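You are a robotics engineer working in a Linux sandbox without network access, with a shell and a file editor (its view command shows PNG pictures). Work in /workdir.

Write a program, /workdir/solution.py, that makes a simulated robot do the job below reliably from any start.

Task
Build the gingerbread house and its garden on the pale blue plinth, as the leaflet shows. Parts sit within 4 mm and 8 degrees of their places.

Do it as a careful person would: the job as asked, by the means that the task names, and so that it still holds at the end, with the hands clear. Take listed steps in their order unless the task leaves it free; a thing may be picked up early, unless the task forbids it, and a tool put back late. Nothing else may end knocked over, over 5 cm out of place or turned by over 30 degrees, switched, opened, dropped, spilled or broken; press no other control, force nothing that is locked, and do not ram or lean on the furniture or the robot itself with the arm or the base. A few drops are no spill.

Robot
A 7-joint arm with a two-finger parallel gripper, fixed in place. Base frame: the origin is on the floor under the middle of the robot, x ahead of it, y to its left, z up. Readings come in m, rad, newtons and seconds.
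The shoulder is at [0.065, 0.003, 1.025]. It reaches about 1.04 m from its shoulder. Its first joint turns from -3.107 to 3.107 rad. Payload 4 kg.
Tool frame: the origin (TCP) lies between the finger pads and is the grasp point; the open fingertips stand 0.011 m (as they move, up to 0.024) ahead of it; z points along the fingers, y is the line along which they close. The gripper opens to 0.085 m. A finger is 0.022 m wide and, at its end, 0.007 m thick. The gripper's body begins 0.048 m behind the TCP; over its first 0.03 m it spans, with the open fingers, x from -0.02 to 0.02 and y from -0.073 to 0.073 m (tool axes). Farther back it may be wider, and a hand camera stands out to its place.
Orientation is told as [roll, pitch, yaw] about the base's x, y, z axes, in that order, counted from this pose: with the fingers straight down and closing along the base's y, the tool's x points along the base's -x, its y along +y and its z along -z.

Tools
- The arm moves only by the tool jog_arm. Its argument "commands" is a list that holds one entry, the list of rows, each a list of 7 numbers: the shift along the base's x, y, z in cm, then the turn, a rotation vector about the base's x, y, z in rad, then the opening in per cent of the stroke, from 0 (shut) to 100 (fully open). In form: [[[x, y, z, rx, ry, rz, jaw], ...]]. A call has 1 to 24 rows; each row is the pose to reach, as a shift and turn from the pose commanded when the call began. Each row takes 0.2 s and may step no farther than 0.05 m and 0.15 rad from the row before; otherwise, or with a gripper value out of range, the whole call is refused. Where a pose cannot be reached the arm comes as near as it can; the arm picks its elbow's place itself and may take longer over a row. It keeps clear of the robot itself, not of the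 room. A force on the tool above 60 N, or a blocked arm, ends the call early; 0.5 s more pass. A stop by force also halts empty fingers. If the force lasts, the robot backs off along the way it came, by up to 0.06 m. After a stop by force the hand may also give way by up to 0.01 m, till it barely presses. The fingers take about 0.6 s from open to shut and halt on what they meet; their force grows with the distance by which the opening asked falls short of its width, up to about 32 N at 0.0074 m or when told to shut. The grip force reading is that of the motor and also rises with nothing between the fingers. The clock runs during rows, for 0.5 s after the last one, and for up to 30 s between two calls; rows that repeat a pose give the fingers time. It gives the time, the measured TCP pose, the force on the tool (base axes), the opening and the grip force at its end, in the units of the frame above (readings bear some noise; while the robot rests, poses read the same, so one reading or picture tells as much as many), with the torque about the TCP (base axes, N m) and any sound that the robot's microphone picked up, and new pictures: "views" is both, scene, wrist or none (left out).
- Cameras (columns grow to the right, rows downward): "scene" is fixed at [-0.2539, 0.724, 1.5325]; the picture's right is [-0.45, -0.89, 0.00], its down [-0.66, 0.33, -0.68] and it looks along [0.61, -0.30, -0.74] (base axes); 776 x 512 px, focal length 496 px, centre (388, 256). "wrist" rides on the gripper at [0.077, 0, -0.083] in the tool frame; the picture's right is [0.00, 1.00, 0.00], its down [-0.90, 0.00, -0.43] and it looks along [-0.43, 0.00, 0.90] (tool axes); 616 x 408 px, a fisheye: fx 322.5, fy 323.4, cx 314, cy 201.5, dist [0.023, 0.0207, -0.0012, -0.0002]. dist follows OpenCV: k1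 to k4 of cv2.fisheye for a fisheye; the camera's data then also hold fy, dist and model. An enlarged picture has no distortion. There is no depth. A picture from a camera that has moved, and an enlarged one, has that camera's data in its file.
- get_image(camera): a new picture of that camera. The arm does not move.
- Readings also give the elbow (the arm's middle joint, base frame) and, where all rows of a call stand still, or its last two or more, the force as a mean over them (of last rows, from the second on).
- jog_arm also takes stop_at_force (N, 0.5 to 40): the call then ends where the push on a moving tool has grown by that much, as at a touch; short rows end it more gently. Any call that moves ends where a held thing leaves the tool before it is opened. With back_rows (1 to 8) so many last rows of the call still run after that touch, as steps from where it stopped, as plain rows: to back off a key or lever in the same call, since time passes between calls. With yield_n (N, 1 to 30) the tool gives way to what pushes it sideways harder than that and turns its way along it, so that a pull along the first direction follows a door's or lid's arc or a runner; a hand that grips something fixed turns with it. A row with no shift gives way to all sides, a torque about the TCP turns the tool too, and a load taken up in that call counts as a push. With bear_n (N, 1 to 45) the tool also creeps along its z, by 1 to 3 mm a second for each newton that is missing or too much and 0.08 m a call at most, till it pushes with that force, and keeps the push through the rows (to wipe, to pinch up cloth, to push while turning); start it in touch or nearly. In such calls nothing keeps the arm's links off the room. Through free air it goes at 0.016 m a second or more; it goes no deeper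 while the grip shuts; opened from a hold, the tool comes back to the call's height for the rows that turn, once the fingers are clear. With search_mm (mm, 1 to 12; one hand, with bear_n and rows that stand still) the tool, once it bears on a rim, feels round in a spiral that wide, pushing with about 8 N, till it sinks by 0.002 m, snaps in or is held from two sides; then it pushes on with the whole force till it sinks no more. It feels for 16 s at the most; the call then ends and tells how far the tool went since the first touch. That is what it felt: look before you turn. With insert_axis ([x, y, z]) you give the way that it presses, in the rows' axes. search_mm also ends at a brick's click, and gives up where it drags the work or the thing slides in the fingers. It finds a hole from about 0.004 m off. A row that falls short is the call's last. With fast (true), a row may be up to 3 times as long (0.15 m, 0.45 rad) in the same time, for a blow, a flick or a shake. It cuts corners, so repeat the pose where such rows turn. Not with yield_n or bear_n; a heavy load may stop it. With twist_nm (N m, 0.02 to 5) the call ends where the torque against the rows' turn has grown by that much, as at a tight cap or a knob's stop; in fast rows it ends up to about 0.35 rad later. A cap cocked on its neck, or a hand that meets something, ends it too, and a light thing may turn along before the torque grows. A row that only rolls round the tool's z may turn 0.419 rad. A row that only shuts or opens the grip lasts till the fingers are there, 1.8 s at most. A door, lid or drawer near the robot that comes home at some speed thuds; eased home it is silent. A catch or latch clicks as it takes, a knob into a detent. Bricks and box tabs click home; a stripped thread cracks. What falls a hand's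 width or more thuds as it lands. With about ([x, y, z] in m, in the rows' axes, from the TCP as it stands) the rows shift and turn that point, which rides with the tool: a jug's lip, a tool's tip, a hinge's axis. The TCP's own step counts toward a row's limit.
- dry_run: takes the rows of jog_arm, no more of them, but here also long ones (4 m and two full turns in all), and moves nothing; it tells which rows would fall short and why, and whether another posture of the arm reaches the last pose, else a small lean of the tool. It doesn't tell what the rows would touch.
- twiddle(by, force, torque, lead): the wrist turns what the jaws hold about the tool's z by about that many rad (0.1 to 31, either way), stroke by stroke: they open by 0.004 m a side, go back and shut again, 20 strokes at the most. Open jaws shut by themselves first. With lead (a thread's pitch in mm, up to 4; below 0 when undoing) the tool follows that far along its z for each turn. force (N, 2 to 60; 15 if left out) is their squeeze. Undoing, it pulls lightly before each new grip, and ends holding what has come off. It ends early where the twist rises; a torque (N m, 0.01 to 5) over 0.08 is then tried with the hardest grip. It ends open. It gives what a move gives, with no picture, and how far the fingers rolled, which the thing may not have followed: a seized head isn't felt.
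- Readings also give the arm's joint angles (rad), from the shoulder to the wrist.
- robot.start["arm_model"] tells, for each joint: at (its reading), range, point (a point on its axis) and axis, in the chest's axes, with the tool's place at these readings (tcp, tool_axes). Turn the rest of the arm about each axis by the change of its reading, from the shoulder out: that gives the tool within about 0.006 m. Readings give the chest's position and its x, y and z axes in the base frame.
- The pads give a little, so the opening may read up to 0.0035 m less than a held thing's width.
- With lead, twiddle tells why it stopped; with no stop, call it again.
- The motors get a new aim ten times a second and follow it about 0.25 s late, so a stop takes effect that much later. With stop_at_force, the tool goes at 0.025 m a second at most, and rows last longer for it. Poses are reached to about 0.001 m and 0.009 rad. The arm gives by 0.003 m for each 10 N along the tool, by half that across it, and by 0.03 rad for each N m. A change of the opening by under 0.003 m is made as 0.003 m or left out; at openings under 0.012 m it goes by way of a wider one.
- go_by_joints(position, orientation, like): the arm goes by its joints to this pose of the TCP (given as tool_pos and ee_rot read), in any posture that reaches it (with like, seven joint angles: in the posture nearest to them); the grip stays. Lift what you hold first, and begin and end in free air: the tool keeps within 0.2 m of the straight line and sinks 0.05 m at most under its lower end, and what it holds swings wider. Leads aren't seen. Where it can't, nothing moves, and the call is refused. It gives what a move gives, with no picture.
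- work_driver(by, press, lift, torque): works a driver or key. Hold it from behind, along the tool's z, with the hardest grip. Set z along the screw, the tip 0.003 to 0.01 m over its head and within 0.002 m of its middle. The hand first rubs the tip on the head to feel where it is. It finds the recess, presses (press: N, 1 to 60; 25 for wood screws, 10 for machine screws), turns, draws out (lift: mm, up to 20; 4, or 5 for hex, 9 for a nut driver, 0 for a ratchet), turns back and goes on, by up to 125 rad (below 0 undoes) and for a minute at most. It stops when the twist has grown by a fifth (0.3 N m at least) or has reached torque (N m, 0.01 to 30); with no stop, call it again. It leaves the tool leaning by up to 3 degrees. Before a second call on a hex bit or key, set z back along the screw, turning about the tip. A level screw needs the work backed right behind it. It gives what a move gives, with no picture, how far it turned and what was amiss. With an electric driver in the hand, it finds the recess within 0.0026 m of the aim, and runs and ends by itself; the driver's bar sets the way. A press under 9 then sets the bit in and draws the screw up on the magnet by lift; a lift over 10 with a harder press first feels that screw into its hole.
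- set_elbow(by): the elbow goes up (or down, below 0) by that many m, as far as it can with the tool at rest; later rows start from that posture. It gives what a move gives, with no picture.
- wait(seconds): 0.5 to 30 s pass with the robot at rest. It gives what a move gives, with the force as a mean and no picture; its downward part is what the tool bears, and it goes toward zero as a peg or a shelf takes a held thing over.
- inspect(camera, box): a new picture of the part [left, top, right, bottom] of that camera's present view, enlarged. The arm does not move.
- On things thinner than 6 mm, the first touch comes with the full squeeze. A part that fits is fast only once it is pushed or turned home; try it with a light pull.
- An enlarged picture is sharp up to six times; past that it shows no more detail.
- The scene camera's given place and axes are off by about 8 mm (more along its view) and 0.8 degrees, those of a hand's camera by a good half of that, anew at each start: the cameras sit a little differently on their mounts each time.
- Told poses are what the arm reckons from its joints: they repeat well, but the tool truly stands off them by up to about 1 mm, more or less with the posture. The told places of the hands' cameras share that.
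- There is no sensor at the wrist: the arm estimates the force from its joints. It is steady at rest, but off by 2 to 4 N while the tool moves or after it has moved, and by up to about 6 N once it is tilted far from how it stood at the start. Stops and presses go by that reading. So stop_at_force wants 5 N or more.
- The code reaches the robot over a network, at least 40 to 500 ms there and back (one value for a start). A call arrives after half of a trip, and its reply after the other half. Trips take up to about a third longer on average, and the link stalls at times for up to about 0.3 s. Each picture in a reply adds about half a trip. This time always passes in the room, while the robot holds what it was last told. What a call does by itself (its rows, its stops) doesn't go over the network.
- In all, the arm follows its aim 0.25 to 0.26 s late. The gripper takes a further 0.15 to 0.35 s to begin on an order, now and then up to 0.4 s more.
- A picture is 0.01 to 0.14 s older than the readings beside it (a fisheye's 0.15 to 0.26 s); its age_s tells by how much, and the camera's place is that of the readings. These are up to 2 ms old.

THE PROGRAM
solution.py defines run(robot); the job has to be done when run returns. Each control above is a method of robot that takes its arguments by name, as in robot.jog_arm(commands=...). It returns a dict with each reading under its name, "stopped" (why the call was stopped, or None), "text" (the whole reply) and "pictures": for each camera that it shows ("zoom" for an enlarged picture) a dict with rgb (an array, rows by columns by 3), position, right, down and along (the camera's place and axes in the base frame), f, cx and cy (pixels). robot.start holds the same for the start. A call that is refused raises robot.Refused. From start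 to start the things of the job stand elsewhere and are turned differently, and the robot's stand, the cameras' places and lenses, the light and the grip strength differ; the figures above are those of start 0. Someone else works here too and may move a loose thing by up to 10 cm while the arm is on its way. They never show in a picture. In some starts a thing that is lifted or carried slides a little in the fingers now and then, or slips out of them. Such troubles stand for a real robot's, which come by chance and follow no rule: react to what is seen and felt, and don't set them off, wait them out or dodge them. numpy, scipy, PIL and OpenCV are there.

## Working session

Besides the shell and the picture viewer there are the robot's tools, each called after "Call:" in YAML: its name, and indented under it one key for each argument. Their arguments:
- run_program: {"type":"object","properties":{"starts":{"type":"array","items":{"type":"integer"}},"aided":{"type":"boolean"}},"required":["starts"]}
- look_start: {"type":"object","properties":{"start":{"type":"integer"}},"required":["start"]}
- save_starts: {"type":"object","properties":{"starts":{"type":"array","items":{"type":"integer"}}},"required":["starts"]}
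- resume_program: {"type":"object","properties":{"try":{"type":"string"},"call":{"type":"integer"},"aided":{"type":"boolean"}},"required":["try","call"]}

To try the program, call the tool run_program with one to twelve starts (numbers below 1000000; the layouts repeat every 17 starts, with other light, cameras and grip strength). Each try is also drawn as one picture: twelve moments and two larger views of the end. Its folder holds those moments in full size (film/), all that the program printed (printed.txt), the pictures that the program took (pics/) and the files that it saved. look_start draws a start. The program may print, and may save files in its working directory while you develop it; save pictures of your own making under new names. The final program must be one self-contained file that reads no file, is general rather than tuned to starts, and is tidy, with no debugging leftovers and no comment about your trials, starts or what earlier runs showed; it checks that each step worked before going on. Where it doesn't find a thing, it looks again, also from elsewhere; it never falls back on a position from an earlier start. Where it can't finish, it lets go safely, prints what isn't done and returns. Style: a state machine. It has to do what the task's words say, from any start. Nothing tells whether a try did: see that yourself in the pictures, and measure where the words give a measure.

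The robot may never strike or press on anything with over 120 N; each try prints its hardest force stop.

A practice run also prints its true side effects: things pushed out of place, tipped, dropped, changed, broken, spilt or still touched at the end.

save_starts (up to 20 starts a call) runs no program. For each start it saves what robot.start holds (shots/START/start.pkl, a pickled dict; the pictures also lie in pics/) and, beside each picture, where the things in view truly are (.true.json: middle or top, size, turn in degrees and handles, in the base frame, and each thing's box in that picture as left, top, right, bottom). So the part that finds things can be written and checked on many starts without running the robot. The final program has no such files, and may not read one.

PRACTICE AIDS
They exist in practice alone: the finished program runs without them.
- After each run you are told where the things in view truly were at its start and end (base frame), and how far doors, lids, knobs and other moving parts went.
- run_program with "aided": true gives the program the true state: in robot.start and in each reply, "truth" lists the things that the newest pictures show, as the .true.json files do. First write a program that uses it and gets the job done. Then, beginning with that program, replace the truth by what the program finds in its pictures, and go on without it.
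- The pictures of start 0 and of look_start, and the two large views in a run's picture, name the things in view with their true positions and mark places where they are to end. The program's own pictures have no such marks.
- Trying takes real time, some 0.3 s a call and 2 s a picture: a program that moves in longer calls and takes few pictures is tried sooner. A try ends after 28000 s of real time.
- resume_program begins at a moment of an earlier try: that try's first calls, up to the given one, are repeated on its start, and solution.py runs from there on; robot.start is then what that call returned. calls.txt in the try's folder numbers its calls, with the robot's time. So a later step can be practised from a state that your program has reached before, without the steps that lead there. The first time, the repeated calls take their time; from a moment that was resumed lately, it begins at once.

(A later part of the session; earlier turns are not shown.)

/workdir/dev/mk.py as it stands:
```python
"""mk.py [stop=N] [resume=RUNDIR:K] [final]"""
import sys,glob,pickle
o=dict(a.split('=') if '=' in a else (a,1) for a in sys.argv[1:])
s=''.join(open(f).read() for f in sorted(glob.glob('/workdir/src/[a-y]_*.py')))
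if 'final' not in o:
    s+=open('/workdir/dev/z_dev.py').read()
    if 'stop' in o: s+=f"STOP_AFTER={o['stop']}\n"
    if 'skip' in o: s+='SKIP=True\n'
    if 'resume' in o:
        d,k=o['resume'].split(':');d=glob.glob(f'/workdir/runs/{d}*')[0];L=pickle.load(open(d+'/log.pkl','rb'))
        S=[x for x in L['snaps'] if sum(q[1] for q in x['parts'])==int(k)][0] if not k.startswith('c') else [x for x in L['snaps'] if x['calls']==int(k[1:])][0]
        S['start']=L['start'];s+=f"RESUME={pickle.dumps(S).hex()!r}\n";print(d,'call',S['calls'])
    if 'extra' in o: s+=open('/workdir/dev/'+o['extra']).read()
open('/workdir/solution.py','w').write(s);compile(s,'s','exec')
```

```bash
cd /workdir && cat src/b_kit.py src/e_arm.py
```

```text
# ---------------------------------------------------------------------------------------------------- the kit
# The kit's frame lies in the middle of the plinth's top: x to the back, y to the left, z up.
# A plate's own frame lies in the middle of its shoulder line: x along it, y through it, z up.

PLATE = 7.0
TAB_DEPTH = 13.0
MAT_Z, TABLE_Z = -17.0, -23.0
ROOF_SLOPE, RIDGE_Z = 35.0, 92.0
HOUSE_MIDDLE = np.array([30, 0, 0]) * MM


def plate(colour, middle_pieces, side_pieces=(), tab=0, marks=(), side_marks=()):
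    """A symmetric plate from the right halves of its middle pieces and from its right-hand pieces."""
    if tab:
        middle_pieces = [*middle_pieces, [(tab, 0), (tab, 1.5 - TAB_DEPTH), (tab - 1.5, -TAB_DEPTH)]]
    outlines = [half + mirrored(half) for half in middle_pieces]
    outlines += [outline for piece in side_pieces for outline in (piece, mirrored(piece))]
    marks = [*marks, *side_marks, *[(mirrored(outline), tint) for outline, tint in side_marks]]
    faces = [at(y=-PLATE / 2 - 0.7, roll=90), at(y=PLATE / 2 + 0.7, yaw=180, roll=90)]
    return Shape([(slab(outline, PLATE), colour) for outline in outlines],
                 [(face, outline, tint) for face in faces for outline, tint in marks], rounding=0.8)


def gable(marks):
    body = [[(50, 0), (50, 57), (0, RIDGE_Z)]]
    hook = [[(50, 40), (55.7, 45.2), (54.1, 54.1), (50, 57)], [(55.7, 45.2), (64.5, 57.8), (59.3, 61.5), (54.1, 54.1)]]
    return plate("ginger", body, hook, 30, marks, [(stroke((0.6, 86), (46.3, 54), 1.9), "icing")])


def arc(z, radius, first):
    return [(radius * math.cos(a * DEG), z + radius * math.sin(a * DEG)) for a in range(first, 91, 30)]


DOORWAY = [(12, 2)] + arc(29, 12, 0)
DOOR_GABLE = gable([(circle(0, 65.5, 6.6, 12), "red"), (DOORWAY + mirrored(DOORWAY)[-2::-1], "dark")])
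WINDOW_GABLE = gable([(circle(0, 65.5, 6.6, 12), "yellow")])
WALL = plate("ginger", [[(42, 0), (42, 54)]], tab=24)
DARK_TREE = plate("fir", [[(27, 0), (14.5, 25)]], [[(3.8, 25), (14.5, 25), (14, 26), (3.8, 26)],
                                                   [(3.8, 26), (21, 26), (8.5, 50), (5.3, 50), (3.8, 46)]], 12)
LIGHT_TREE = plate("lime", [[(21, 26.5), (2, 66)]], [[(5.3, 0), (27, 0), (14, 26.5), (3.8, 26.5), (3.8, 1.5)]])
FIGURE = plate("ginger", [[(13, 0), (9, 22)], [(9, 22), (9, 34)], [(7, 34), (7, 38)], arc(45, 10, -30)],
               [[(9, 26), (21, 25), (23, 29.5), (21, 34), (9, 34)]], 10)
DOOR = plate("crimson", [[(12, 0)] + arc(28, 12, 0)], tab=8)
FENCE = plate("wafer", [[(27, 0), (27, 16)]],
              [[(x - 4.8, 16), (x + 4.8, 16), (x + 4.8, 22), (x, 27), (x - 4.8, 22)] for x in (7.4, 22.2)], 18,
              [(rectangle(0, 7.5, 50, 1.9), "icing")])
CANDY = Shape([(lathed([(3.8, -13), (5, -11.5), (5, 47), (3.2, 49)], 16), "icing")])
GUMDROP_PROFILE = [(7.8, 0), (9, 1.2), (9, 20.5), (6.6, 26.2), (2.5, 29)]
ORANGE_GUMDROP = Shape([(lathed(GUMDROP_PROFILE), "orange")], spacing=2)
PURPLE_GUMDROP = Shape([(lathed(GUMDROP_PROFILE), "purple")], spacing=2)
PANEL = Shape([(box(59, 31, (0, 6)), "ginger"), (lathed([(9, 6), (9, 17), (6, 20)]), "red")],
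              [(at(z=7), circle(x, 0, 4.5, 12), tint)
               for x, tint in ((-42, "fir"), (-22, "yellow"), (22, "yellow"), (42, "fir"))], rounding=0.4)
ROLL = Shape([(lathed([(6, -59), (7, -58), (7, 58), (6, 59)], 16)[:, ::-1], "wafer")])
CHIMNEY_LEG = [(18, 0), (18, 18), (8, 18), (8, 5), (15, 0)]
CHIMNEY = Shape([(box(18, 11, (18, 36)), "chocolate"), (slab(CHIMNEY_LEG, 22), "chocolate"),
                 (slab(mirrored(CHIMNEY_LEG), 22), "chocolate"), (box(18.5, 11.5, (36, 39)), "icing")],
                rounding=0.4, spacing=2)

SLOTS = [(-16, 0, 7.6, 60.6), (76, 0, 7.6, 60.6), (-40, -18, 16.6, 7.6), (-40, 75, 7.6, 20.6)] + [
    (x, side * y, length, width) for side in (1, -1)
    for x, y, length, width in ((30, 46.5, 48.6, 7.6), (40, 106, 7.6, 24.6), (-86, 75, 7.6, 36.6))]
HOLES = [(-86, 30, 5.35), (-86, -30, 5.35), (-42, -70, 9.5), (-42, -108, 9.5)]
PLINTH = Shape([(box(105, 140, (MAT_Z, 0)), "blue")],
               [(at(), outline, "socket") for outline in
                [rectangle(*slot) for slot in SLOTS] + [circle(*hole, 20) for hole in HOLES]], spacing=3)
LEAFLET_SPACE = Shape([(slab([(0, 0), (170, 290), (300, 290), (300, 0)], 900), "paper")])


def levelled(shape, pose):
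    """A part's pose and the points on which it may rest.

    A round part that lies on its side gets the equivalent pose whose y axis is level, and rests on its lowest line.
    """
    axis = 0 if shape is ROLL else 2
    if shape not in (ROLL, CANDY, ORANGE_GUMDROP, PURPLE_GUMDROP) or abs(pose[2, axis]) > 0.7:
        return pose, placed(pose, shape.cloud)
    level, edges = unit(np.cross(UP, pose[:3, axis])), shape.edges[0]
    pose = frame(pose[:3, 3], turn(turn_between(pose[:3, 1], level)) @ pose[:3, :3])
    return pose, placed(pose, edges[np.abs(edges[:, 1]) < 0.1 * MM])


# ---------------------------------------------------------------------------------------------------- the hand

# The ends of the fully open fingers in the tool's frame: the pads, and the grey tips that carry them.
OPEN_FINGERTIPS = Shape([(box(10.7, y, z) * [1, side, 1], "dark") for side in (1, -1)
                         for y, z in (((42.6, 44), (-28.4, 8.6)), ((44, 49.35), (-28.4, 5.6)))],
                        [(at(10.7, pitch=90), rectangle(11.4, side * 46.7, 34, 5.35), "dark") for side in (1, -1)],
                        spacing=1.5)


def fingertip(opening):
    """How far the fingertips stand ahead of the TCP, in mm, at an opening in mm."""
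    return math.sqrt(57.5 ** 2 - (opening / 2 - 5.7) ** 2) - 33.3


@functools.lru_cache(maxsize=None)
def hand(opening, with_wrist=True):
    """The fingers, and the rest of the hand if asked for, in the tool's frame, at an opening in whole mm."""
    def link(outline, half_width):
        return np.array([(x, y, z) for y, z in outline for x in (-half_width, half_width)])

    def bar(start, end, radius, half_width):
        return link(np.vstack([circle(*start, radius, 8), circle(*end, radius, 8)]), half_width)

    half, tip = opening / 2, fingertip(opening)
    crank = 0.8 * (1 - opening / 85) - 0.12
    knuckle = (30.6 + 31.7 * math.cos(crank), -83.5 + 31.7 * math.sin(crank))
    finger = [box(11, (half, half + 7.3), (tip - 38, tip)),
              link([(half + 7, tip - 4), (half + 12, tip - 6), (half + 14, tip - 38), (half + 7, tip - 38)], 9),
              link([(half + 2, tip - 38), (half + 14, tip - 34), (half + 31, tip - 47), (half + 31, tip - 57),
                    (half + 2, tip - 52)], 13.5),
              bar((half + 7.5, tip - 44.5), (13.2, -77.5), 6.5, 19.5),
              bar((half + 25.5, tip - 51), knuckle, 6.5, 12), bar((30.6, -83.5), knuckle, 7.5, 12.5)]
    fixed = [box(19, 38, (-100, -63)), lathed([(39, -140), (39, -90)], 12), lathed([(47, -330), (43, -135)], 12),
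             box((74, 106), 14, (-116, -84)), box((35, 80), 6, (-125, -100)), box((-66, -38), 20, (-135, -80)),
             box((35, 85), 48, (-178, -135))]
    pieces = finger + [piece * [1, -1, 1] for piece in finger] + (fixed if with_wrist else [])
    return Shape([(piece, "dark") for piece in pieces], spacing=4)


# ---------------------------------------------------------------------------------------------------- the arm

DOWN = np.diag([-1.0, 1.0, -1.0])
UPPER_ARM, FOREARM, WRIST, LONGEST = 0.4208, 0.3144, 0.3095, 0.729
STROKE = 85.0
ARM_LINKS = [Shape([(lathed([(60, -60), (60, length / MM + 60)], 8), "white")]) for length in (UPPER_ARM, FOREARM)]


class Stopped(Exception):
    """A move ended before its goal."""


class Arm:
    """Moves the tool; keeps the readings, the commanded pose (`aim`) and where the last move began (`origin`)."""

    def __init__(self, robot):
        self.robot = robot
        model = robot.start["arm_model"]
        self.ranges = np.array(model["range"])
        self.shoulder = np.array(robot.start["chest position"]) + [*model["point"][0][:2], model["point"][1][2]]
        self._read(robot.start)
        self.aim = self.origin = self.pose
        self.opening, self.arrivals = STROKE, 0

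    def _read(self, reply):
        self.pose = frame(reply["tool_pos"], Rotation.from_euler("xyz", reply["ee_rot"]).as_matrix() @ DOWN)
        self.joints, self.elbow = np.array(reply["joint angles"]), np.array(reply["elbow"])
        self.force = np.array(reply["contact_force"])
        self.width, self.squeeze = reply["gripper_width"] / MM, reply["grip_force"]
        if reply["stopped"]:
            self.aim, self.arrivals = self.pose, 0
            raise Stopped(reply["stopped"])

    def joints_for(self, pose):
        """Joint angles that reach a pose with the elbow at its highest."""
        reach = pose[:3, 3] - WRIST * pose[:3, 2] - self.shoulder
        bend = math.acos(np.clip((reach @ reach - UPPER_ARM ** 2 - FOREARM ** 2) / (2 * UPPER_ARM * FOREARM), -1, 1))
        heading = math.atan2(reach[1], reach[0])
        lift = (math.atan2(math.hypot(*reach[:2]), reach[2])
                - math.atan2(FOREARM * math.sin(bend), UPPER_ARM + FOREARM * math.cos(bend)))
        rest = (turn(UP * heading) @ turn(Y_AXIS * (lift + bend))).T @ pose[:3, :3]
        roll, flex = -math.atan2(rest[1, 2], rest[0, 2]), math.acos(np.clip(rest[2, 2], -1, 1))
        spin = math.pi - math.atan2(rest[2, 1], -rest[2, 0])
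        if abs(roll) > 1.9:
            roll, flex, spin = wrapped(roll + math.pi), -flex, spin + math.pi
        return np.array([heading, lift, 0, bend, roll, flex, wrapped(spin)])

    def slack(self, pose):
        """How far, in rad, the joints stay from their limits and the elbow from being straight, at a pose.

        The last joint is left out: a small swing of the elbow makes up for what it lacks of a whole turn.
        """
        joints = self.joints_for(pose)
        return min((joints - self.ranges[:, 0])[:6].min(), (self.ranges[:, 1] - joints)[:6].min(), joints[3] - 0.2)

    def within_reach(self, pose):
        """A pose, drawn in toward the shoulder if the arm would have to be straight for it."""
        reach = pose[:3, 3] - WRIST * pose[:3, 2] - self.shoulder
        spare = math.sqrt(LONGEST ** 2 - reach[2] ** 2) - math.hypot(*reach[:2])
        return shifted(pose, unit(reach * [1, 1, 0]) * min(0.0, spare))

    def course(self, start, goal):
        """Poses on the straight line to a goal, turning the way round that the joints allow."""
        first, last = self.joints_for(start), self.joints_for(goal)
        first, last = (np.array([j[0], j[1] + j[3], j[5] * math.sin(j[4]), j[5] * math.cos(j[4]), j[4] + j[6]])
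                       for j in (first, last))
        twist = self.joints[4] + self.joints[6]
        first[4] = twist + wrapped(first[4] - twist)
        count = 1 + int(max(np.linalg.norm(goal[:3, 3] - start[:3, 3]) / 0.02, np.abs(last - first).max() / 0.15))
        poses = []
        for share in np.linspace(0, 1, count + 1)[1:]:
            heading, dip, *flex, twist = first + share * (last - first)
            rotation = turn(UP * heading) @ turn(Y_AXIS * dip) @ turn([*flex, 0]) @ turn(UP * (math.pi - twist))
            poses.append(self.within_reach(frame(start[:3, 3] + share * (goal[:3, 3] - start[:3, 3]), rotation)))
        return poses

    def links(self):
        """The upper arm and the forearm where they now are."""
        ends = [self.shoulder, self.elbow, placed(self.pose, -WRIST * UP)]
        return [Body(link, frame(start, turn(turn_between(UP, end - start))))
                for link, start, end in zip(ARM_LINKS, ends, ends[1:])]

    def _jog(self, poses, **options):
        rows = [[*(pose[:3, 3] - self.aim[:3, 3]) * 100, *turn_of(pose[:3, :3] @ self.aim[:3, :3].T),
                 100 * self.opening / STROKE] for pose in poses]
        reply = self.robot.jog_arm(commands=[np.array(rows).tolist()], **options)
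        self._read(reply)
        self.aim = self.pose if "out of reach" in reply["text"] else poses[-1]

    def follow(self, poses, speed=0.18, **options):
        """Goes through the poses, starting and stopping softly; tells whether the tool got to the last one.

        The robot doesn't tell its commanded pose, so after each plain move `aim` is drawn toward the measured pose.
        """
        poses = [self.aim, *poses]
        rows_to = np.cumsum([0] + [max(np.linalg.norm(b[:3, 3] - a[:3, 3]) / (0.2 * speed),
                                       np.linalg.norm(turn_of(b[:3, :3] @ a[:3, :3].T)) / 0.11, 1e-6)
                                   for a, b in zip(poses, poses[1:])])
        positions = interp1d(rows_to, [pose[:3, 3] for pose in poses], axis=0)
        rotations = Slerp(rows_to, Rotation.from_matrix([pose[:3, :3] for pose in poses]))
        stops = np.linspace(0, rows_to[-1], math.ceil(rows_to[-1] / 20) + 1)
        for begin, end in zip(stops, stops[1:]):
            steps = np.r_[0.35, 0.7, np.ones(max(0, math.ceil(end - begin - 2.1))), 0.7, 0.35]
            marks = np.minimum(begin + np.cumsum(steps) / steps.sum() * (end - begin), rows_to[-1])
            rows = [frame(positions(mark), rotations(mark).as_matrix()) for mark in marks]
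            self._jog(rows, **options)
            miss = motion_of(inverse(rows[-1]) @ self.pose)
            short = np.linalg.norm(miss[:3]) > 3 * MM or np.linalg.norm(miss[3:]) > 0.025
            if not options:
                self.arrivals = 0 if short else self.arrivals + 1
                self.aim = between(self.aim, self.pose, max(0.08, 1 / (self.arrivals + 1)))
            if short:
                return False
        return True

    def move(self, *poses, speed=0.12, **options):
        """Goes through the poses in straight lines."""
        self.origin = self.aim
        if not self.follow(poses, speed, **options) and not self.follow(poses[-1:], speed / 2, **options):
            raise Stopped("the arm fell short of its goal")

    def feel(self, pose, speed, force):
        """Goes toward a pose until it meets a force; tells whether the way was free."""
        self.origin = self.aim
        try:
            return self.follow([pose], speed, stop_at_force=force)
        except Stopped:
            return False

    def back_off(self):
        """Goes a short way back toward where the last move began."""
        way = np.linalg.norm((self.origin - self.aim)[:3, 3])
        self.move(between(self.aim, self.origin, 25 * MM / max(way, 25 * MM)), speed=0.04)

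    def travel(self, poses):
        """Goes a long way through free air with the elbow up; an arm that has wound itself up unwinds high above."""
        self.origin = shifted(self.aim, 0.2 * UP)
        for _ in range(3):
            arrived = self.follow(poses)
            if abs(self.joints[2]) > 0.25 or not arrived:
                self._read(self.robot.set_elbow(by=0.4))
            if arrived and abs(self.joints[2]) < 1.2:
                return
            misses = [np.linalg.norm(motion_of(inverse(pose) @ self.pose) * [5, 5, 5, 1, 1, 1]) for pose in poses]
            poses = poses[np.argmin(misses):]
        self.follow([self.aloft(self.aim)])
        self.swing(self.aloft(poses[-1]))
        self.move(poses[-1])

    def aloft(self, pose):
        """A pose, lifted to the height of the shoulder."""
        return self.within_reach(shifted(pose, max(0.0, self.shoulder[2] - pose[2, 3]) * UP))

    def swing(self, goal):
        """Goes by the joints, into the posture with the elbow at its highest."""
        angles = Rotation.from_matrix(goal[:3, :3] @ DOWN).as_euler("xyz")
        self._read(self.robot.go_by_joints(position=goal[:3, 3].tolist(), orientation=angles.tolist(),
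                                           like=self.joints_for(goal).tolist()))
        self.aim = goal

    def grip(self, opening):
        """Drives the fingers to an opening in mm."""
        self.opening = opening
        try:
            self._jog([self.aim] * 3)
        except Stopped:
            self._jog([self.aim] * 3)

    def rest(self):
        """Lets the arm settle, so that the next picture shows it where the readings say."""
        self._jog([self.aim])


class Cameras:
    """Takes pictures and corrects them for how each camera truly sits and renders colours."""

    def __init__(self, robot, arm):
        self.robot, self.arm = robot, arm
        self.lenses = {name: View(picture) for name, picture in robot.start["pictures"].items()}
        self.mount = inverse(arm.pose) @ self.lenses["wrist"].pose
        self.errors = {name: np.eye(4) for name in self.lenses}
        self.whites = dict.fromkeys(self.lenses)

    def _view(self, camera, picture):
        """A corrected view; the wrist camera's is shifted so that it has the TCP just where the arm's readings do."""
        view, opening = View(picture), round(self.arm.width)
        if camera == "wrist":
            view.pose = shifted(view.pose, (self.arm.pose - view.pose @ inverse(self.mount))[:3, 3])
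        view.pose, view.white = view.pose @ self.errors[camera], self.whites[camera]
        view.blockers = [Body(hand(opening, camera == "scene"), self.arm.pose)]
        view.blockers += self.arm.links() if camera == "scene" else []
        return view

    def whole(self, camera):
        return self._view(camera, self.robot.get_image(camera=camera)["pictures"][camera])

    def close_up(self, camera, points, least=90):
        """An enlarged picture that holds the points, or the whole picture if they lie outside it."""
        lens = self.lenses[camera]
        if camera == "wrist":
            lens.pose = self.arm.pose @ self.mount
        pixels = lens.project(placed(lens.pose @ inverse(lens.pose @ self.errors[camera]), points))
        low, high = np.maximum(pixels.min(0), 0), np.minimum(pixels.max(0), lens.size)
        if (high - low).min() <= 0:
            return self.whole(camera)
        half = np.minimum(max((high - low).max() * 0.55, least / 2), lens.size / 2)
        middle = np.clip((low + high) / 2, half, lens.size - half)
        corners = [int(value) for value in (*middle - half, *middle + half)]
        return self._view(camera, self.robot.inspect(camera=camera, box=corners)["pictures"]["zoom"])

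    def tool_for(self, target, distance, heading, tilt, above=0.12):
        """The tool's pose from which the wrist camera sees a target `above` rad over the middle of its picture.

        It looks from a distance, toward a heading and tilted from straight down by an angle.
        """
        level = turn(UP * heading)
        sight = level @ [math.sin(tilt), 0, -math.cos(tilt)]
        rotation = level @ turn(-Y_AXIS * (tilt + above)) @ np.array([[0, 1, 0], [1, 0, 0], [0, 0, -1.0]])
        return frame(target - distance * sight, rotation) @ inverse(self.mount)
```

```bash
cd /workdir && for d in runs/05[12]*; do echo "== $(basename $d): $(awk '/^\[/&&$4=="reach"{p=$5" "$6} /^\[/&&($4=="lift"||$4=="carry"||$4=="lost"||$4=="release")&&p=="ridge roll"{printf "%s %s %s; ",$4,$5,$6} /ask/&&p=="ridge roll"{printf "%s->%s ",$2,$4}' $d/log.txt | cut -c1-330)"; done
```

```text
== 051_start129: 13.1->13.9/0.7 12.9->13.6/1.3 lift w13.6 g1.3; carry w13.6 g1.2; release w13.3 g0.9; 
== 051_start130: 13.1->13.6/1.9 lift w13.6 g1.9; carry w13.6 g0.9; release w13.6 g0.6; 
== 051_start131: 13.1->13.6/0.9 lift w13.6 g0.9; carry w13.6 g0.8; release w13.6 g0.7; 
== 051_start132: 13.1->13.7/0.6 12.9->12.9/1.0 lift w12.9 g1.0; carry w12.9 g1.1; release w12.9 g0.9; 
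== 051_start133: 13.1->13.4/0.9 lift w13.4 g0.9; carry w13.4 g1.2; release w13.4 g1.2; 
== 051_start134: 13.1->14.0/0.8 12.9->13.6/1.2 lift w13.6 g1.2; carry w13.6 g1.7; release w13.6 g1.7; 
== 051_start135: 13.1->13.2/0.8 12.9->13.6/0.3 12.9->12.8/1.0 lift w12.8 g1.0; carry w12.8 g1.5; release w12.8 g0.6; 
== 051_start136: 
== 051_start137: 13.1->13.9/0.8 12.9->13.7/1.1 lift w13.7 g1.1; carry w13.7 g0.9; release w13.7 g1.2; 
== 051_start138: 13.1->14.0/0.6 12.9->13.3/0.7 12.9->13.6/0.6 12.9->13.3/1.2 lift w13.3 g1.2; carry w13.3 g1.2; release w13.3 g1.3; 
== 051_start144: 13.1->13.4/0.8 12.9->13.1/1.0 lift w13.1 g1.0; carry w13.1 g0.9; lost w13.1 g0.4; 
== 051_start152: 13.1->13.6/0.7 12.9->13.6/0.3 12.9->12.8/1.3 lift w12.8 g1.3; lost w12.4 g0.1; 12.9->12.8/1.1 lift w12.8 g1.1; carry w12.8 g1.1; release w12.8 g0.8; 
== 052_start139: 13.1->13.6/1.4 lift w13.6 g1.4; carry w13.6 g1.6; release w13.6 g0.7; 
== 052_start140: 13.1->13.6/0.9 lift w13.6 g0.9; carry w13.6 g1.1; release w13.6 g1.3; 
== 052_start141: 13.1->14.0/0.4 12.9->13.7/1.5 lift w13.7 g1.5; carry w13.7 g1.4; release w13.7 g0.9; 
== 052_start142: 13.1->13.5/0.8 12.9->13.2/1.1 lift w13.2 g1.1; carry w13.2 g0.6; release w13.2 g0.6; 
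== 052_start143: 13.1->13.9/1.0 lift w13.9 g1.0; lost w13.2 g0.1; 13.1->13.9/0.9 lift w13.9 g0.9; carry w13.9 g0.4; release w13.9 g1.4; 
== 052_start145: 13.1->14.0/0.9 lift w14.0 g0.9; carry w13.7 g0.7; release w13.7 g0.4; 
== 052_start146: 13.1->13.5/1.2 lift w13.5 g1.2; carry w13.5 g0.8; release w13.5 g0.8; 
== 052_start147: 13.1->13.7/0.7 12.9->13.7/0.3 12.9->12.7/1.2 lift w12.7 g1.2; carry w12.7 g1.2; release w12.7 g1.1; 
== 052_start148: 13.1->13.6/0.8 12.9->13.2/1.5 lift w13.2 g1.5; carry w12.8 g0.7; release w12.8 g0.8; 
== 052_start149: 13.1->13.6/1.2 lift w13.6 g1.2; carry w13.6 g0.5; release w13.6 g0.9; 
== 052_start153: 13.1->13.3/0.7 12.9->13.7/1.1 lift w13.7 g1.1; lost w13.3 g0.1; 13.1->13.7/0.8 12.9->12.7/1.5 lift w12.7 g1.5; carry w12.7 g0.9; release w12.7 g0.5; 
== 052_start161: 12.9->13.2/0.6 12.9->13.5/1.1 lift w13.5 g1.1; carry w13.5 g0.8; release w13.5 g1.3; 
```

```bash
cd /workdir && python dev/mk.py final && wc -l solution.py && awk 'length>120' solution.py | wc -l && python -c "import ast,sys;ast.parse(open('solution.py').read())" && python -m pyflakes solution.py 2>&1 | head; grep -n -i -E "open\(|pickle|truth|trial|debug|log\.txt|start [0-9]|run [0-9]" solution.py; sed -n 1,60p solution.py; md5sum solution.py
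```

```text
1989 solution.py
0
python3.13: No module named pyflakes
599:    def ranked(trials, blur):
600:        scores = -0.5 * ((change + trials) ** 2).sum(1) / 100
602:            offsets = trials @ rate.T
607:        return trials[np.argsort(-scores)]
"""Builds the gingerbread house and its garden on the plinth, step by step as the leaflet shows.

The kit's parts are described by their shapes.  Each is found by fitting its shape to the pictures, gripped just
hard enough to carry it, measured again in the hand above its place, let down, and checked.  `Builder` is the state
machine that does this; everything before it is geometry, vision and arm handling.

Poses are 4 x 4 matrices in the base frame, in metres.  Shapes are written down in millimetres.
"""
import collections
import contextlib
import copy
import functools
import itertools
import math

import cv2
import numpy as np
from scipy.interpolate import interp1d
from scipy.ndimage import gaussian_filter1d
from scipy.optimize import least_squares
from scipy.spatial import ConvexHull
from scipy.spatial.transform import Rotation, Slerp

MM = 0.001
DEG = math.pi / 180
X_AXIS, Y_AXIS, UP = np.eye(3)


# ---------------------------------------------------------------------------------------------------- geometry

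def turn(vector):
    """Rotation matrix of a rotation vector."""
    return cv2.Rodrigues(np.asarray(vector, float))[0]


def turn_of(matrix):
    """Rotation vector of a rotation matrix."""
    return Rotation.from_matrix(matrix).as_rotvec()


def frame(position=(0, 0, 0), rotation=None):
    pose = np.eye(4)
    pose[:3, 3] = position
    if rotation is not None:
        pose[:3, :3] = rotation
    return pose


def at(x=0, y=0, z=0, yaw=0, pitch=0, roll=0):
    """Pose from millimetres and degrees."""
    rotation = turn(UP * yaw * DEG) @ turn(Y_AXIS * pitch * DEG) @ turn(X_AXIS * roll * DEG)
    return frame(np.array([x, y, z]) * MM, rotation)


def inverse(pose):
    return frame(-pose[:3, :3].T @ pose[:3, 3], pose[:3, :3].T)


def placed(pose, points):
    return np.asarray(points) @ pose[:3, :3].T + pose[:3, 3]
82f1a882d6b68be5d10b3d8737d76b2d  solution.py
```

```bash
cd /workdir && cat src/h_plan.py
```

```text
# ---------------------------------------------------------------------------------------------------- planning

CLEAR, ROOMY, TIGHT = 15 * MM, 8 * MM, 0.6 * MM
EASY, DETOUR, HOPELESS = 13.0, 3.0, 45.0
Pick = collections.namedtuple("Pick", "cost pose opening")
Place = collections.namedtuple("Place", "cost goal route stages retreat opening")
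Plan = collections.namedtuple("Plan", "cost grasp pick place final")
Viewpoint = collections.namedtuple("Viewpoint", "cost sight tool")


def crowding(movers, bodies):
    """A cost that grows as the movers come near the bodies, and is prohibitive where they touch."""
    distances = gaps(movers, bodies, ROOMY)
    return 3 * ((1 - distances / ROOMY) ** 2).sum() + HOPELESS * (distances.min() < TIGHT)


def cheapest(options, bound=HOPELESS):
    """The cheapest outcome under a bound; each option is a least cost and a function that works out the rest."""
    best = None
    for least, work_out in sorted(options, key=lambda option: option[0]):
        if least >= bound:
            break
        outcome = work_out(least)
        if outcome is not None and outcome.cost < bound:
            best, bound = outcome, outcome.cost
    return best


def wariness(part, tool):
    """A cost for a pose of the tool that is like one at which something went wrong with the part."""
    return sum(2.5 * max(0.0, 1 - np.abs((tool - other) * [1, 1, 1, 40]).max() / 0.7) for other in part.mishaps)


def raised(pose, mm):
    return shifted(pose, mm * MM * UP)


def swept(shape, *poses):
    """A shape at short steps along the straight lines between some poses."""
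    counts = [math.ceil(np.linalg.norm((end - start)[:3, 3]) / (11 * MM)) for start, end in zip(poses, poses[1:])]
    return [Body(shape, between(start, end, step / count)) for start, end, count in zip(poses, poses[1:], counts)
            for step in range(count)] + [Body(shape, poses[-1])]


class Planner:
    """Chooses grasps, ways and viewpoints that the arm reaches and that keep the hand off everything else."""

    def __init__(self, arm, cameras, bench):
        self.arm, self.cameras, self.bench = arm, cameras, bench

    def strain(self, tool):
        """A cost that grows as the joints come near their limits, at a pose and over it."""
        if tool[2, 2] > -0.4 or abs(tool[2, 1]) > 0.65:
            return HOPELESS
        slack = min(self.arm.slack(tool), self.arm.slack(raised(tool, 80)))
        wound = abs(self.arm.joints_for(tool)[6]) > 2.9
        return HOPELESS if slack < 0.08 else 6 * max(0.0, 0.45 - slack) + 0.7 * wound

    def pick(self, part, pose, grasp, bound=HOPELESS):
        """The best way to come down with a grasp on a part at a pose."""
        bodies = self.bench.bodies(part) + [self.bench.leaflet(placed(pose, part.shape.corners))]

        def work_out(twin, opening, least):
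            tool = twin @ grasp.pose
            cost = crowding(swept(hand(opening), raised(tool, 60), tool), bodies)
            return Pick(least + cost + 3 * (1 - self.visible(part, twin, tool)) ** 2, twin, opening)

        options = []
        for twin in (pose @ twin for twin in part.kind.twins):
            tool = twin @ grasp.pose
            cost = self.strain(tool) + 30 * tool[2, 1] ** 2 + wariness(part, tool)
            options += [(cost + extra, functools.partial(work_out, twin, round(grasp.grip.width + play)))
                        for play, extra in ((13, 0), (7, 0.5))]
        return cheapest(options, bound)

    def routes(self, entry):
        """Ways for a part to get over its goal: straight, from the front, or askew between the gables.

        Askew, it swings shut like a door from inside the house, so that neither end can catch on a gable's edge.
        """
        front = shifted(entry, -45 * MM * self.bench.kit[:3, 0])
        inward = unit((placed(self.bench.plinth.pose, HOUSE_MIDDLE) - entry[:3, 3]) * [1, 1, 0])
        askew = [shifted(entry, 19 * MM * inward) @ at(yaw=twist) for twist in (25, -25)]
        return [(0.0, [raised(entry, 25), entry]), (0.8, [raised(front, 20), front, entry]),
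                *[(0.3, [raised(pose, 60), pose, entry]) for pose in askew]]

    def place(self, part, goal, stages, grasp, bound=HOPELESS):
        """The best way to bring a part to a goal with a grasp, and to leave it there."""
        bodies = self.bench.bodies(part) + [self.bench.leaflet()]
        closed, opening = round(grasp.grip.width), round(grasp.grip.width + 9)

        def bring(twin, route, least):
            way = [raised(route[0], 50), *route]
            cost = crowding(swept(hand(closed), *(pose @ grasp.pose for pose in way)), bodies)
            cost += crowding(swept(part.shape, *way[:-1]), bodies)
            cost += 3 * (1 - self.visible(part, route[-1], route[-1] @ grasp.pose))
            return Place(least + cost, twin, route, stages, None, opening)

        def leave(place, tool, retreat, least):
            hands = swept(hand(opening), tool, shifted(tool, retreat), raised(shifted(tool, retreat), 50))
            return place._replace(cost=least + crowding(hands, bodies), retreat=retreat)

        def work_out(twin, least):
            tool = raised(twin, stages[-1]) @ grasp.pose
            if gaps([Body(hand(opening), tool)], bodies, ROOMY).min() < TIGHT:
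                return None
            place = cheapest([(least + extra + 0.5 * self.strain(route[0] @ grasp.pose),
                               functools.partial(bring, twin, route))
                              for extra, route in self.routes(raised(twin, stages[0]))], bound)
            ways = [UP, -tool[:3, 2], -self.bench.kit[:3, 0]]
            return place and cheapest([(place.cost + 0.1 * rank, functools.partial(leave, place, tool, way * 45 * MM))
                                       for rank, way in enumerate(ways) if abs(way @ tool[:3, 1]) < 0.15], bound)

        tools = [goal @ twin @ grasp.pose for twin in part.kind.twins]
        return cheapest([(self.strain(tool) + 30 * twin[2, 1] ** 2 + wariness(part, tool),
                          functools.partial(work_out, goal @ twin))
                         for twin, tool in zip(part.kind.twins, tools)], bound)

    def visible(self, part, pose, tool):
        """The share of a part at a pose that the rest of the kit leaves open to the wrist camera."""
        points = placed(pose, part.shape.cloud[::len(part.shape.cloud) // 40 + 1])
        eye = (tool @ self.cameras.mount)[:3, 3]
        return 1 - np.any([body.hides(points, eye) for body in self.bench.part_bodies(part)], 0).mean()

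    def transfer(self, part, goal, stages, final):
        """The best plan for taking a part to a goal with one grasp, or None."""
        def work_out(grasp, least):
            pick = self.pick(part, part.pose, grasp, HOPELESS - least)
            place = pick and self.place(part, goal, stages, grasp, HOPELESS - least - pick.cost)
            return place and Plan(least + pick.cost + place.cost, grasp, pick, place, final)

        return cheapest([(grasp.cost, functools.partial(work_out, grasp)) for grasp in part.kind.grasps])

    def stations(self, part):
        """Where a part can be set down for a while, and by which stages: vacant slots, or a free spot of the mat."""
        bench, shape = self.bench, part.shape
        foot = shape.corners[shape.corners[:, 2] < -10 * MM]
        slots = [(bench.kit @ other.home, part.kind.stages) for other in bench.parts if other.home is not None and (
            other is part or other.done and len(foot) and other.shape.distance(foot).max() < 0.1 * MM)]
        if slots and part.pose[2, 2] > 0.9:
            return slots
        obstacles, edge = [bench.plinth, *bench.fixtures[3:], *bench.part_bodies(part)], round(shape.radius / MM)

        def worth(spot):
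            column = spot + np.outer(np.arange(3, 40, 6) * MM, UP)
            room = min(body.distance(column, shape.radius + 0.05) for body in obstacles) - shape.radius
            return min(room, 3 * room - 0.03) - 0.25 * abs(np.linalg.norm((spot - self.arm.shoulder)[:2]) - 0.55)

        spot = max((bench.point(x, y, MAT_Z) for x in range(edge - 165, 125 - edge, 15)
                    for y in range(edge - 415, 415 - edge, 15)), key=worth)
        return slots + [(lying(shape, frame(rotation=bench.kit[:3, :3]) @ spin @ rest, spot), (12, 0))
                        for rest in part.kind.rests for spin in spins(8)]

    def plan(self, part):
        """The first leg of the best way for a part to its place, with up to two stops for a new grasp, or None."""
        goal, stages = self.bench.goal(part), part.kind.stages
        direct = self.transfer(part, goal, stages, True)
        if direct is not None and direct.cost < EASY:
            return direct

        def costs(way, *where):
            outcomes = [way(part, *where, grasp) for grasp in part.kind.grasps]
            return np.array([math.inf if outcome is None else outcome.cost + grasp.cost / 2
                             for outcome, grasp in zip(outcomes, part.kind.grasps)])

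        stations = self.stations(part)
        table = np.array([costs(self.pick, pose) for pose, _ in stations])
        onward = (table + costs(self.place, goal, stages)).min(1)
        onward = np.minimum(onward, ((table[:, None] + table).min(2) + DETOUR + onward).min(1))
        totals = (table + costs(self.pick, part.pose)).min(1) + DETOUR + onward
        for index in np.argsort(totals):
            if totals[index] < (math.inf if direct is None else direct.cost):
                leg = self.transfer(part, *stations[index], False)
                if leg is not None:
                    return leg
        return direct

    def removal(self, part):
        """The best plan for taking a part off the house and setting it down out of the way, or None."""
        legs = [self.transfer(part, *station, False) for station in self.stations(part)]
        return min(filter(None, legs), key=lambda leg: leg.cost, default=None)

    def refuge(self, part, grasp):
        """The best way to set a held part down out of the way, or None."""
        places = [self.place(part, pose, stages, grasp) for pose, stages in self.stations(part)]
        return min(filter(None, places), key=lambda place: place.cost, default=None)

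    def viewpoints(self, target, distance, count, part=None):
        """Tool poses from which the wrist camera sees a point from well different directions."""
        bodies, options = self.bench.bodies(), []
        for heading, tilt in itertools.product(np.arange(0, 360, 20) * DEG, (0.1, 0.35, 0.6, 0.8)):
            tool = self.cameras.tool_for(target, distance, heading, tilt)
            if self.arm.slack(tool) > 0.15 and abs(self.arm.joints_for(tool)[6]) < 2.9:
                options.append((abs(tilt - 0.4), unit(target - (tool @ self.cameras.mount)[:3, 3]), tool))

        def work_out(sight, tool, least):
            room = gaps([Body(hand(round(self.arm.opening)), tool)], [*bodies, self.bench.leaflet([target])], 0.02)
            unseen = 0 if part is None else 1 - self.visible(part, part.pose, tool)
            return Viewpoint(least + 4 * unseen + HOPELESS * (room.min() < 0.02), sight, tool)

        chosen, joints = [], self.arm.joints
        for _ in range(count):
            best = cheapest([(cost + 0.15 * np.abs(self.arm.joints_for(tool) - joints).max()
                              + sum(4 * max(0.0, 0.65 - np.linalg.norm(sight - other.sight)) for other in chosen),
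                              functools.partial(work_out, sight, tool)) for cost, sight, tool in options])
            if best is not None:
                chosen.append(best)
                joints = self.arm.joints_for(best.tool)
        return [viewpoint.tool for viewpoint in chosen]

    def crossing(self, goal, carried):
        """The lowest arch on which the hand, with what it carries, gets from over where it is to over a goal."""
        bodies, shapes = self.bench.bodies(carried), [(hand(round(self.arm.opening)), np.eye(4))]
        if carried is not None:
            shapes.append((carried.shape, carried.held))
        tools, rises = [self.arm.aim, *self.arm.course(self.arm.aim, goal)], []
        for tool in tools:
            for rise in np.arange(0, 0.25, 0.008):
                lifted = self.arm.within_reach(shifted(tool, rise * UP))
                if gaps([Body(shape, lifted @ offset) for shape, offset in shapes], bodies, CLEAR).min() >= CLEAR:
                    break
            rises.append(rise)
        arch = np.array(rises)
        for first, last in itertools.combinations(range(len(arch)), 2):
            chord = np.linspace(rises[first], rises[last], last - first + 1)
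            arch[first:last + 1] = np.maximum(arch[first:last + 1], chord)
        return [self.arm.within_reach(shifted(tool, rise * UP)) for tool, rise in zip(tools, arch)]
```

```bash
cd /workdir && grep -n "trial" src/*.py && sed -i 's/\btrials\b/guesses/g' src/c_vision.py && grep -n "guess" src/*.py && python dev/mk.py final && awk 'length>120' solution.py | wc -l && cp solution.py solution_final_a.py && md5sum solution.py
```

```text
src/c_vision.py:209:    def ranked(trials, blur):
src/c_vision.py:210:        scores = -0.5 * ((change + trials) ** 2).sum(1) / 100
src/c_vision.py:212:            offsets = trials @ rate.T
src/c_vision.py:217:        return trials[np.argsort(-scores)]
src/c_vision.py:209:    def ranked(guesses, blur):
src/c_vision.py:210:        scores = -0.5 * ((change + guesses) ** 2).sum(1) / 100
src/c_vision.py:212:            offsets = guesses @ rate.T
src/c_vision.py:217:        return guesses[np.argsort(-scores)]
0
ca409721f998db1782a94e7fb2a0de8a  solution.py
```

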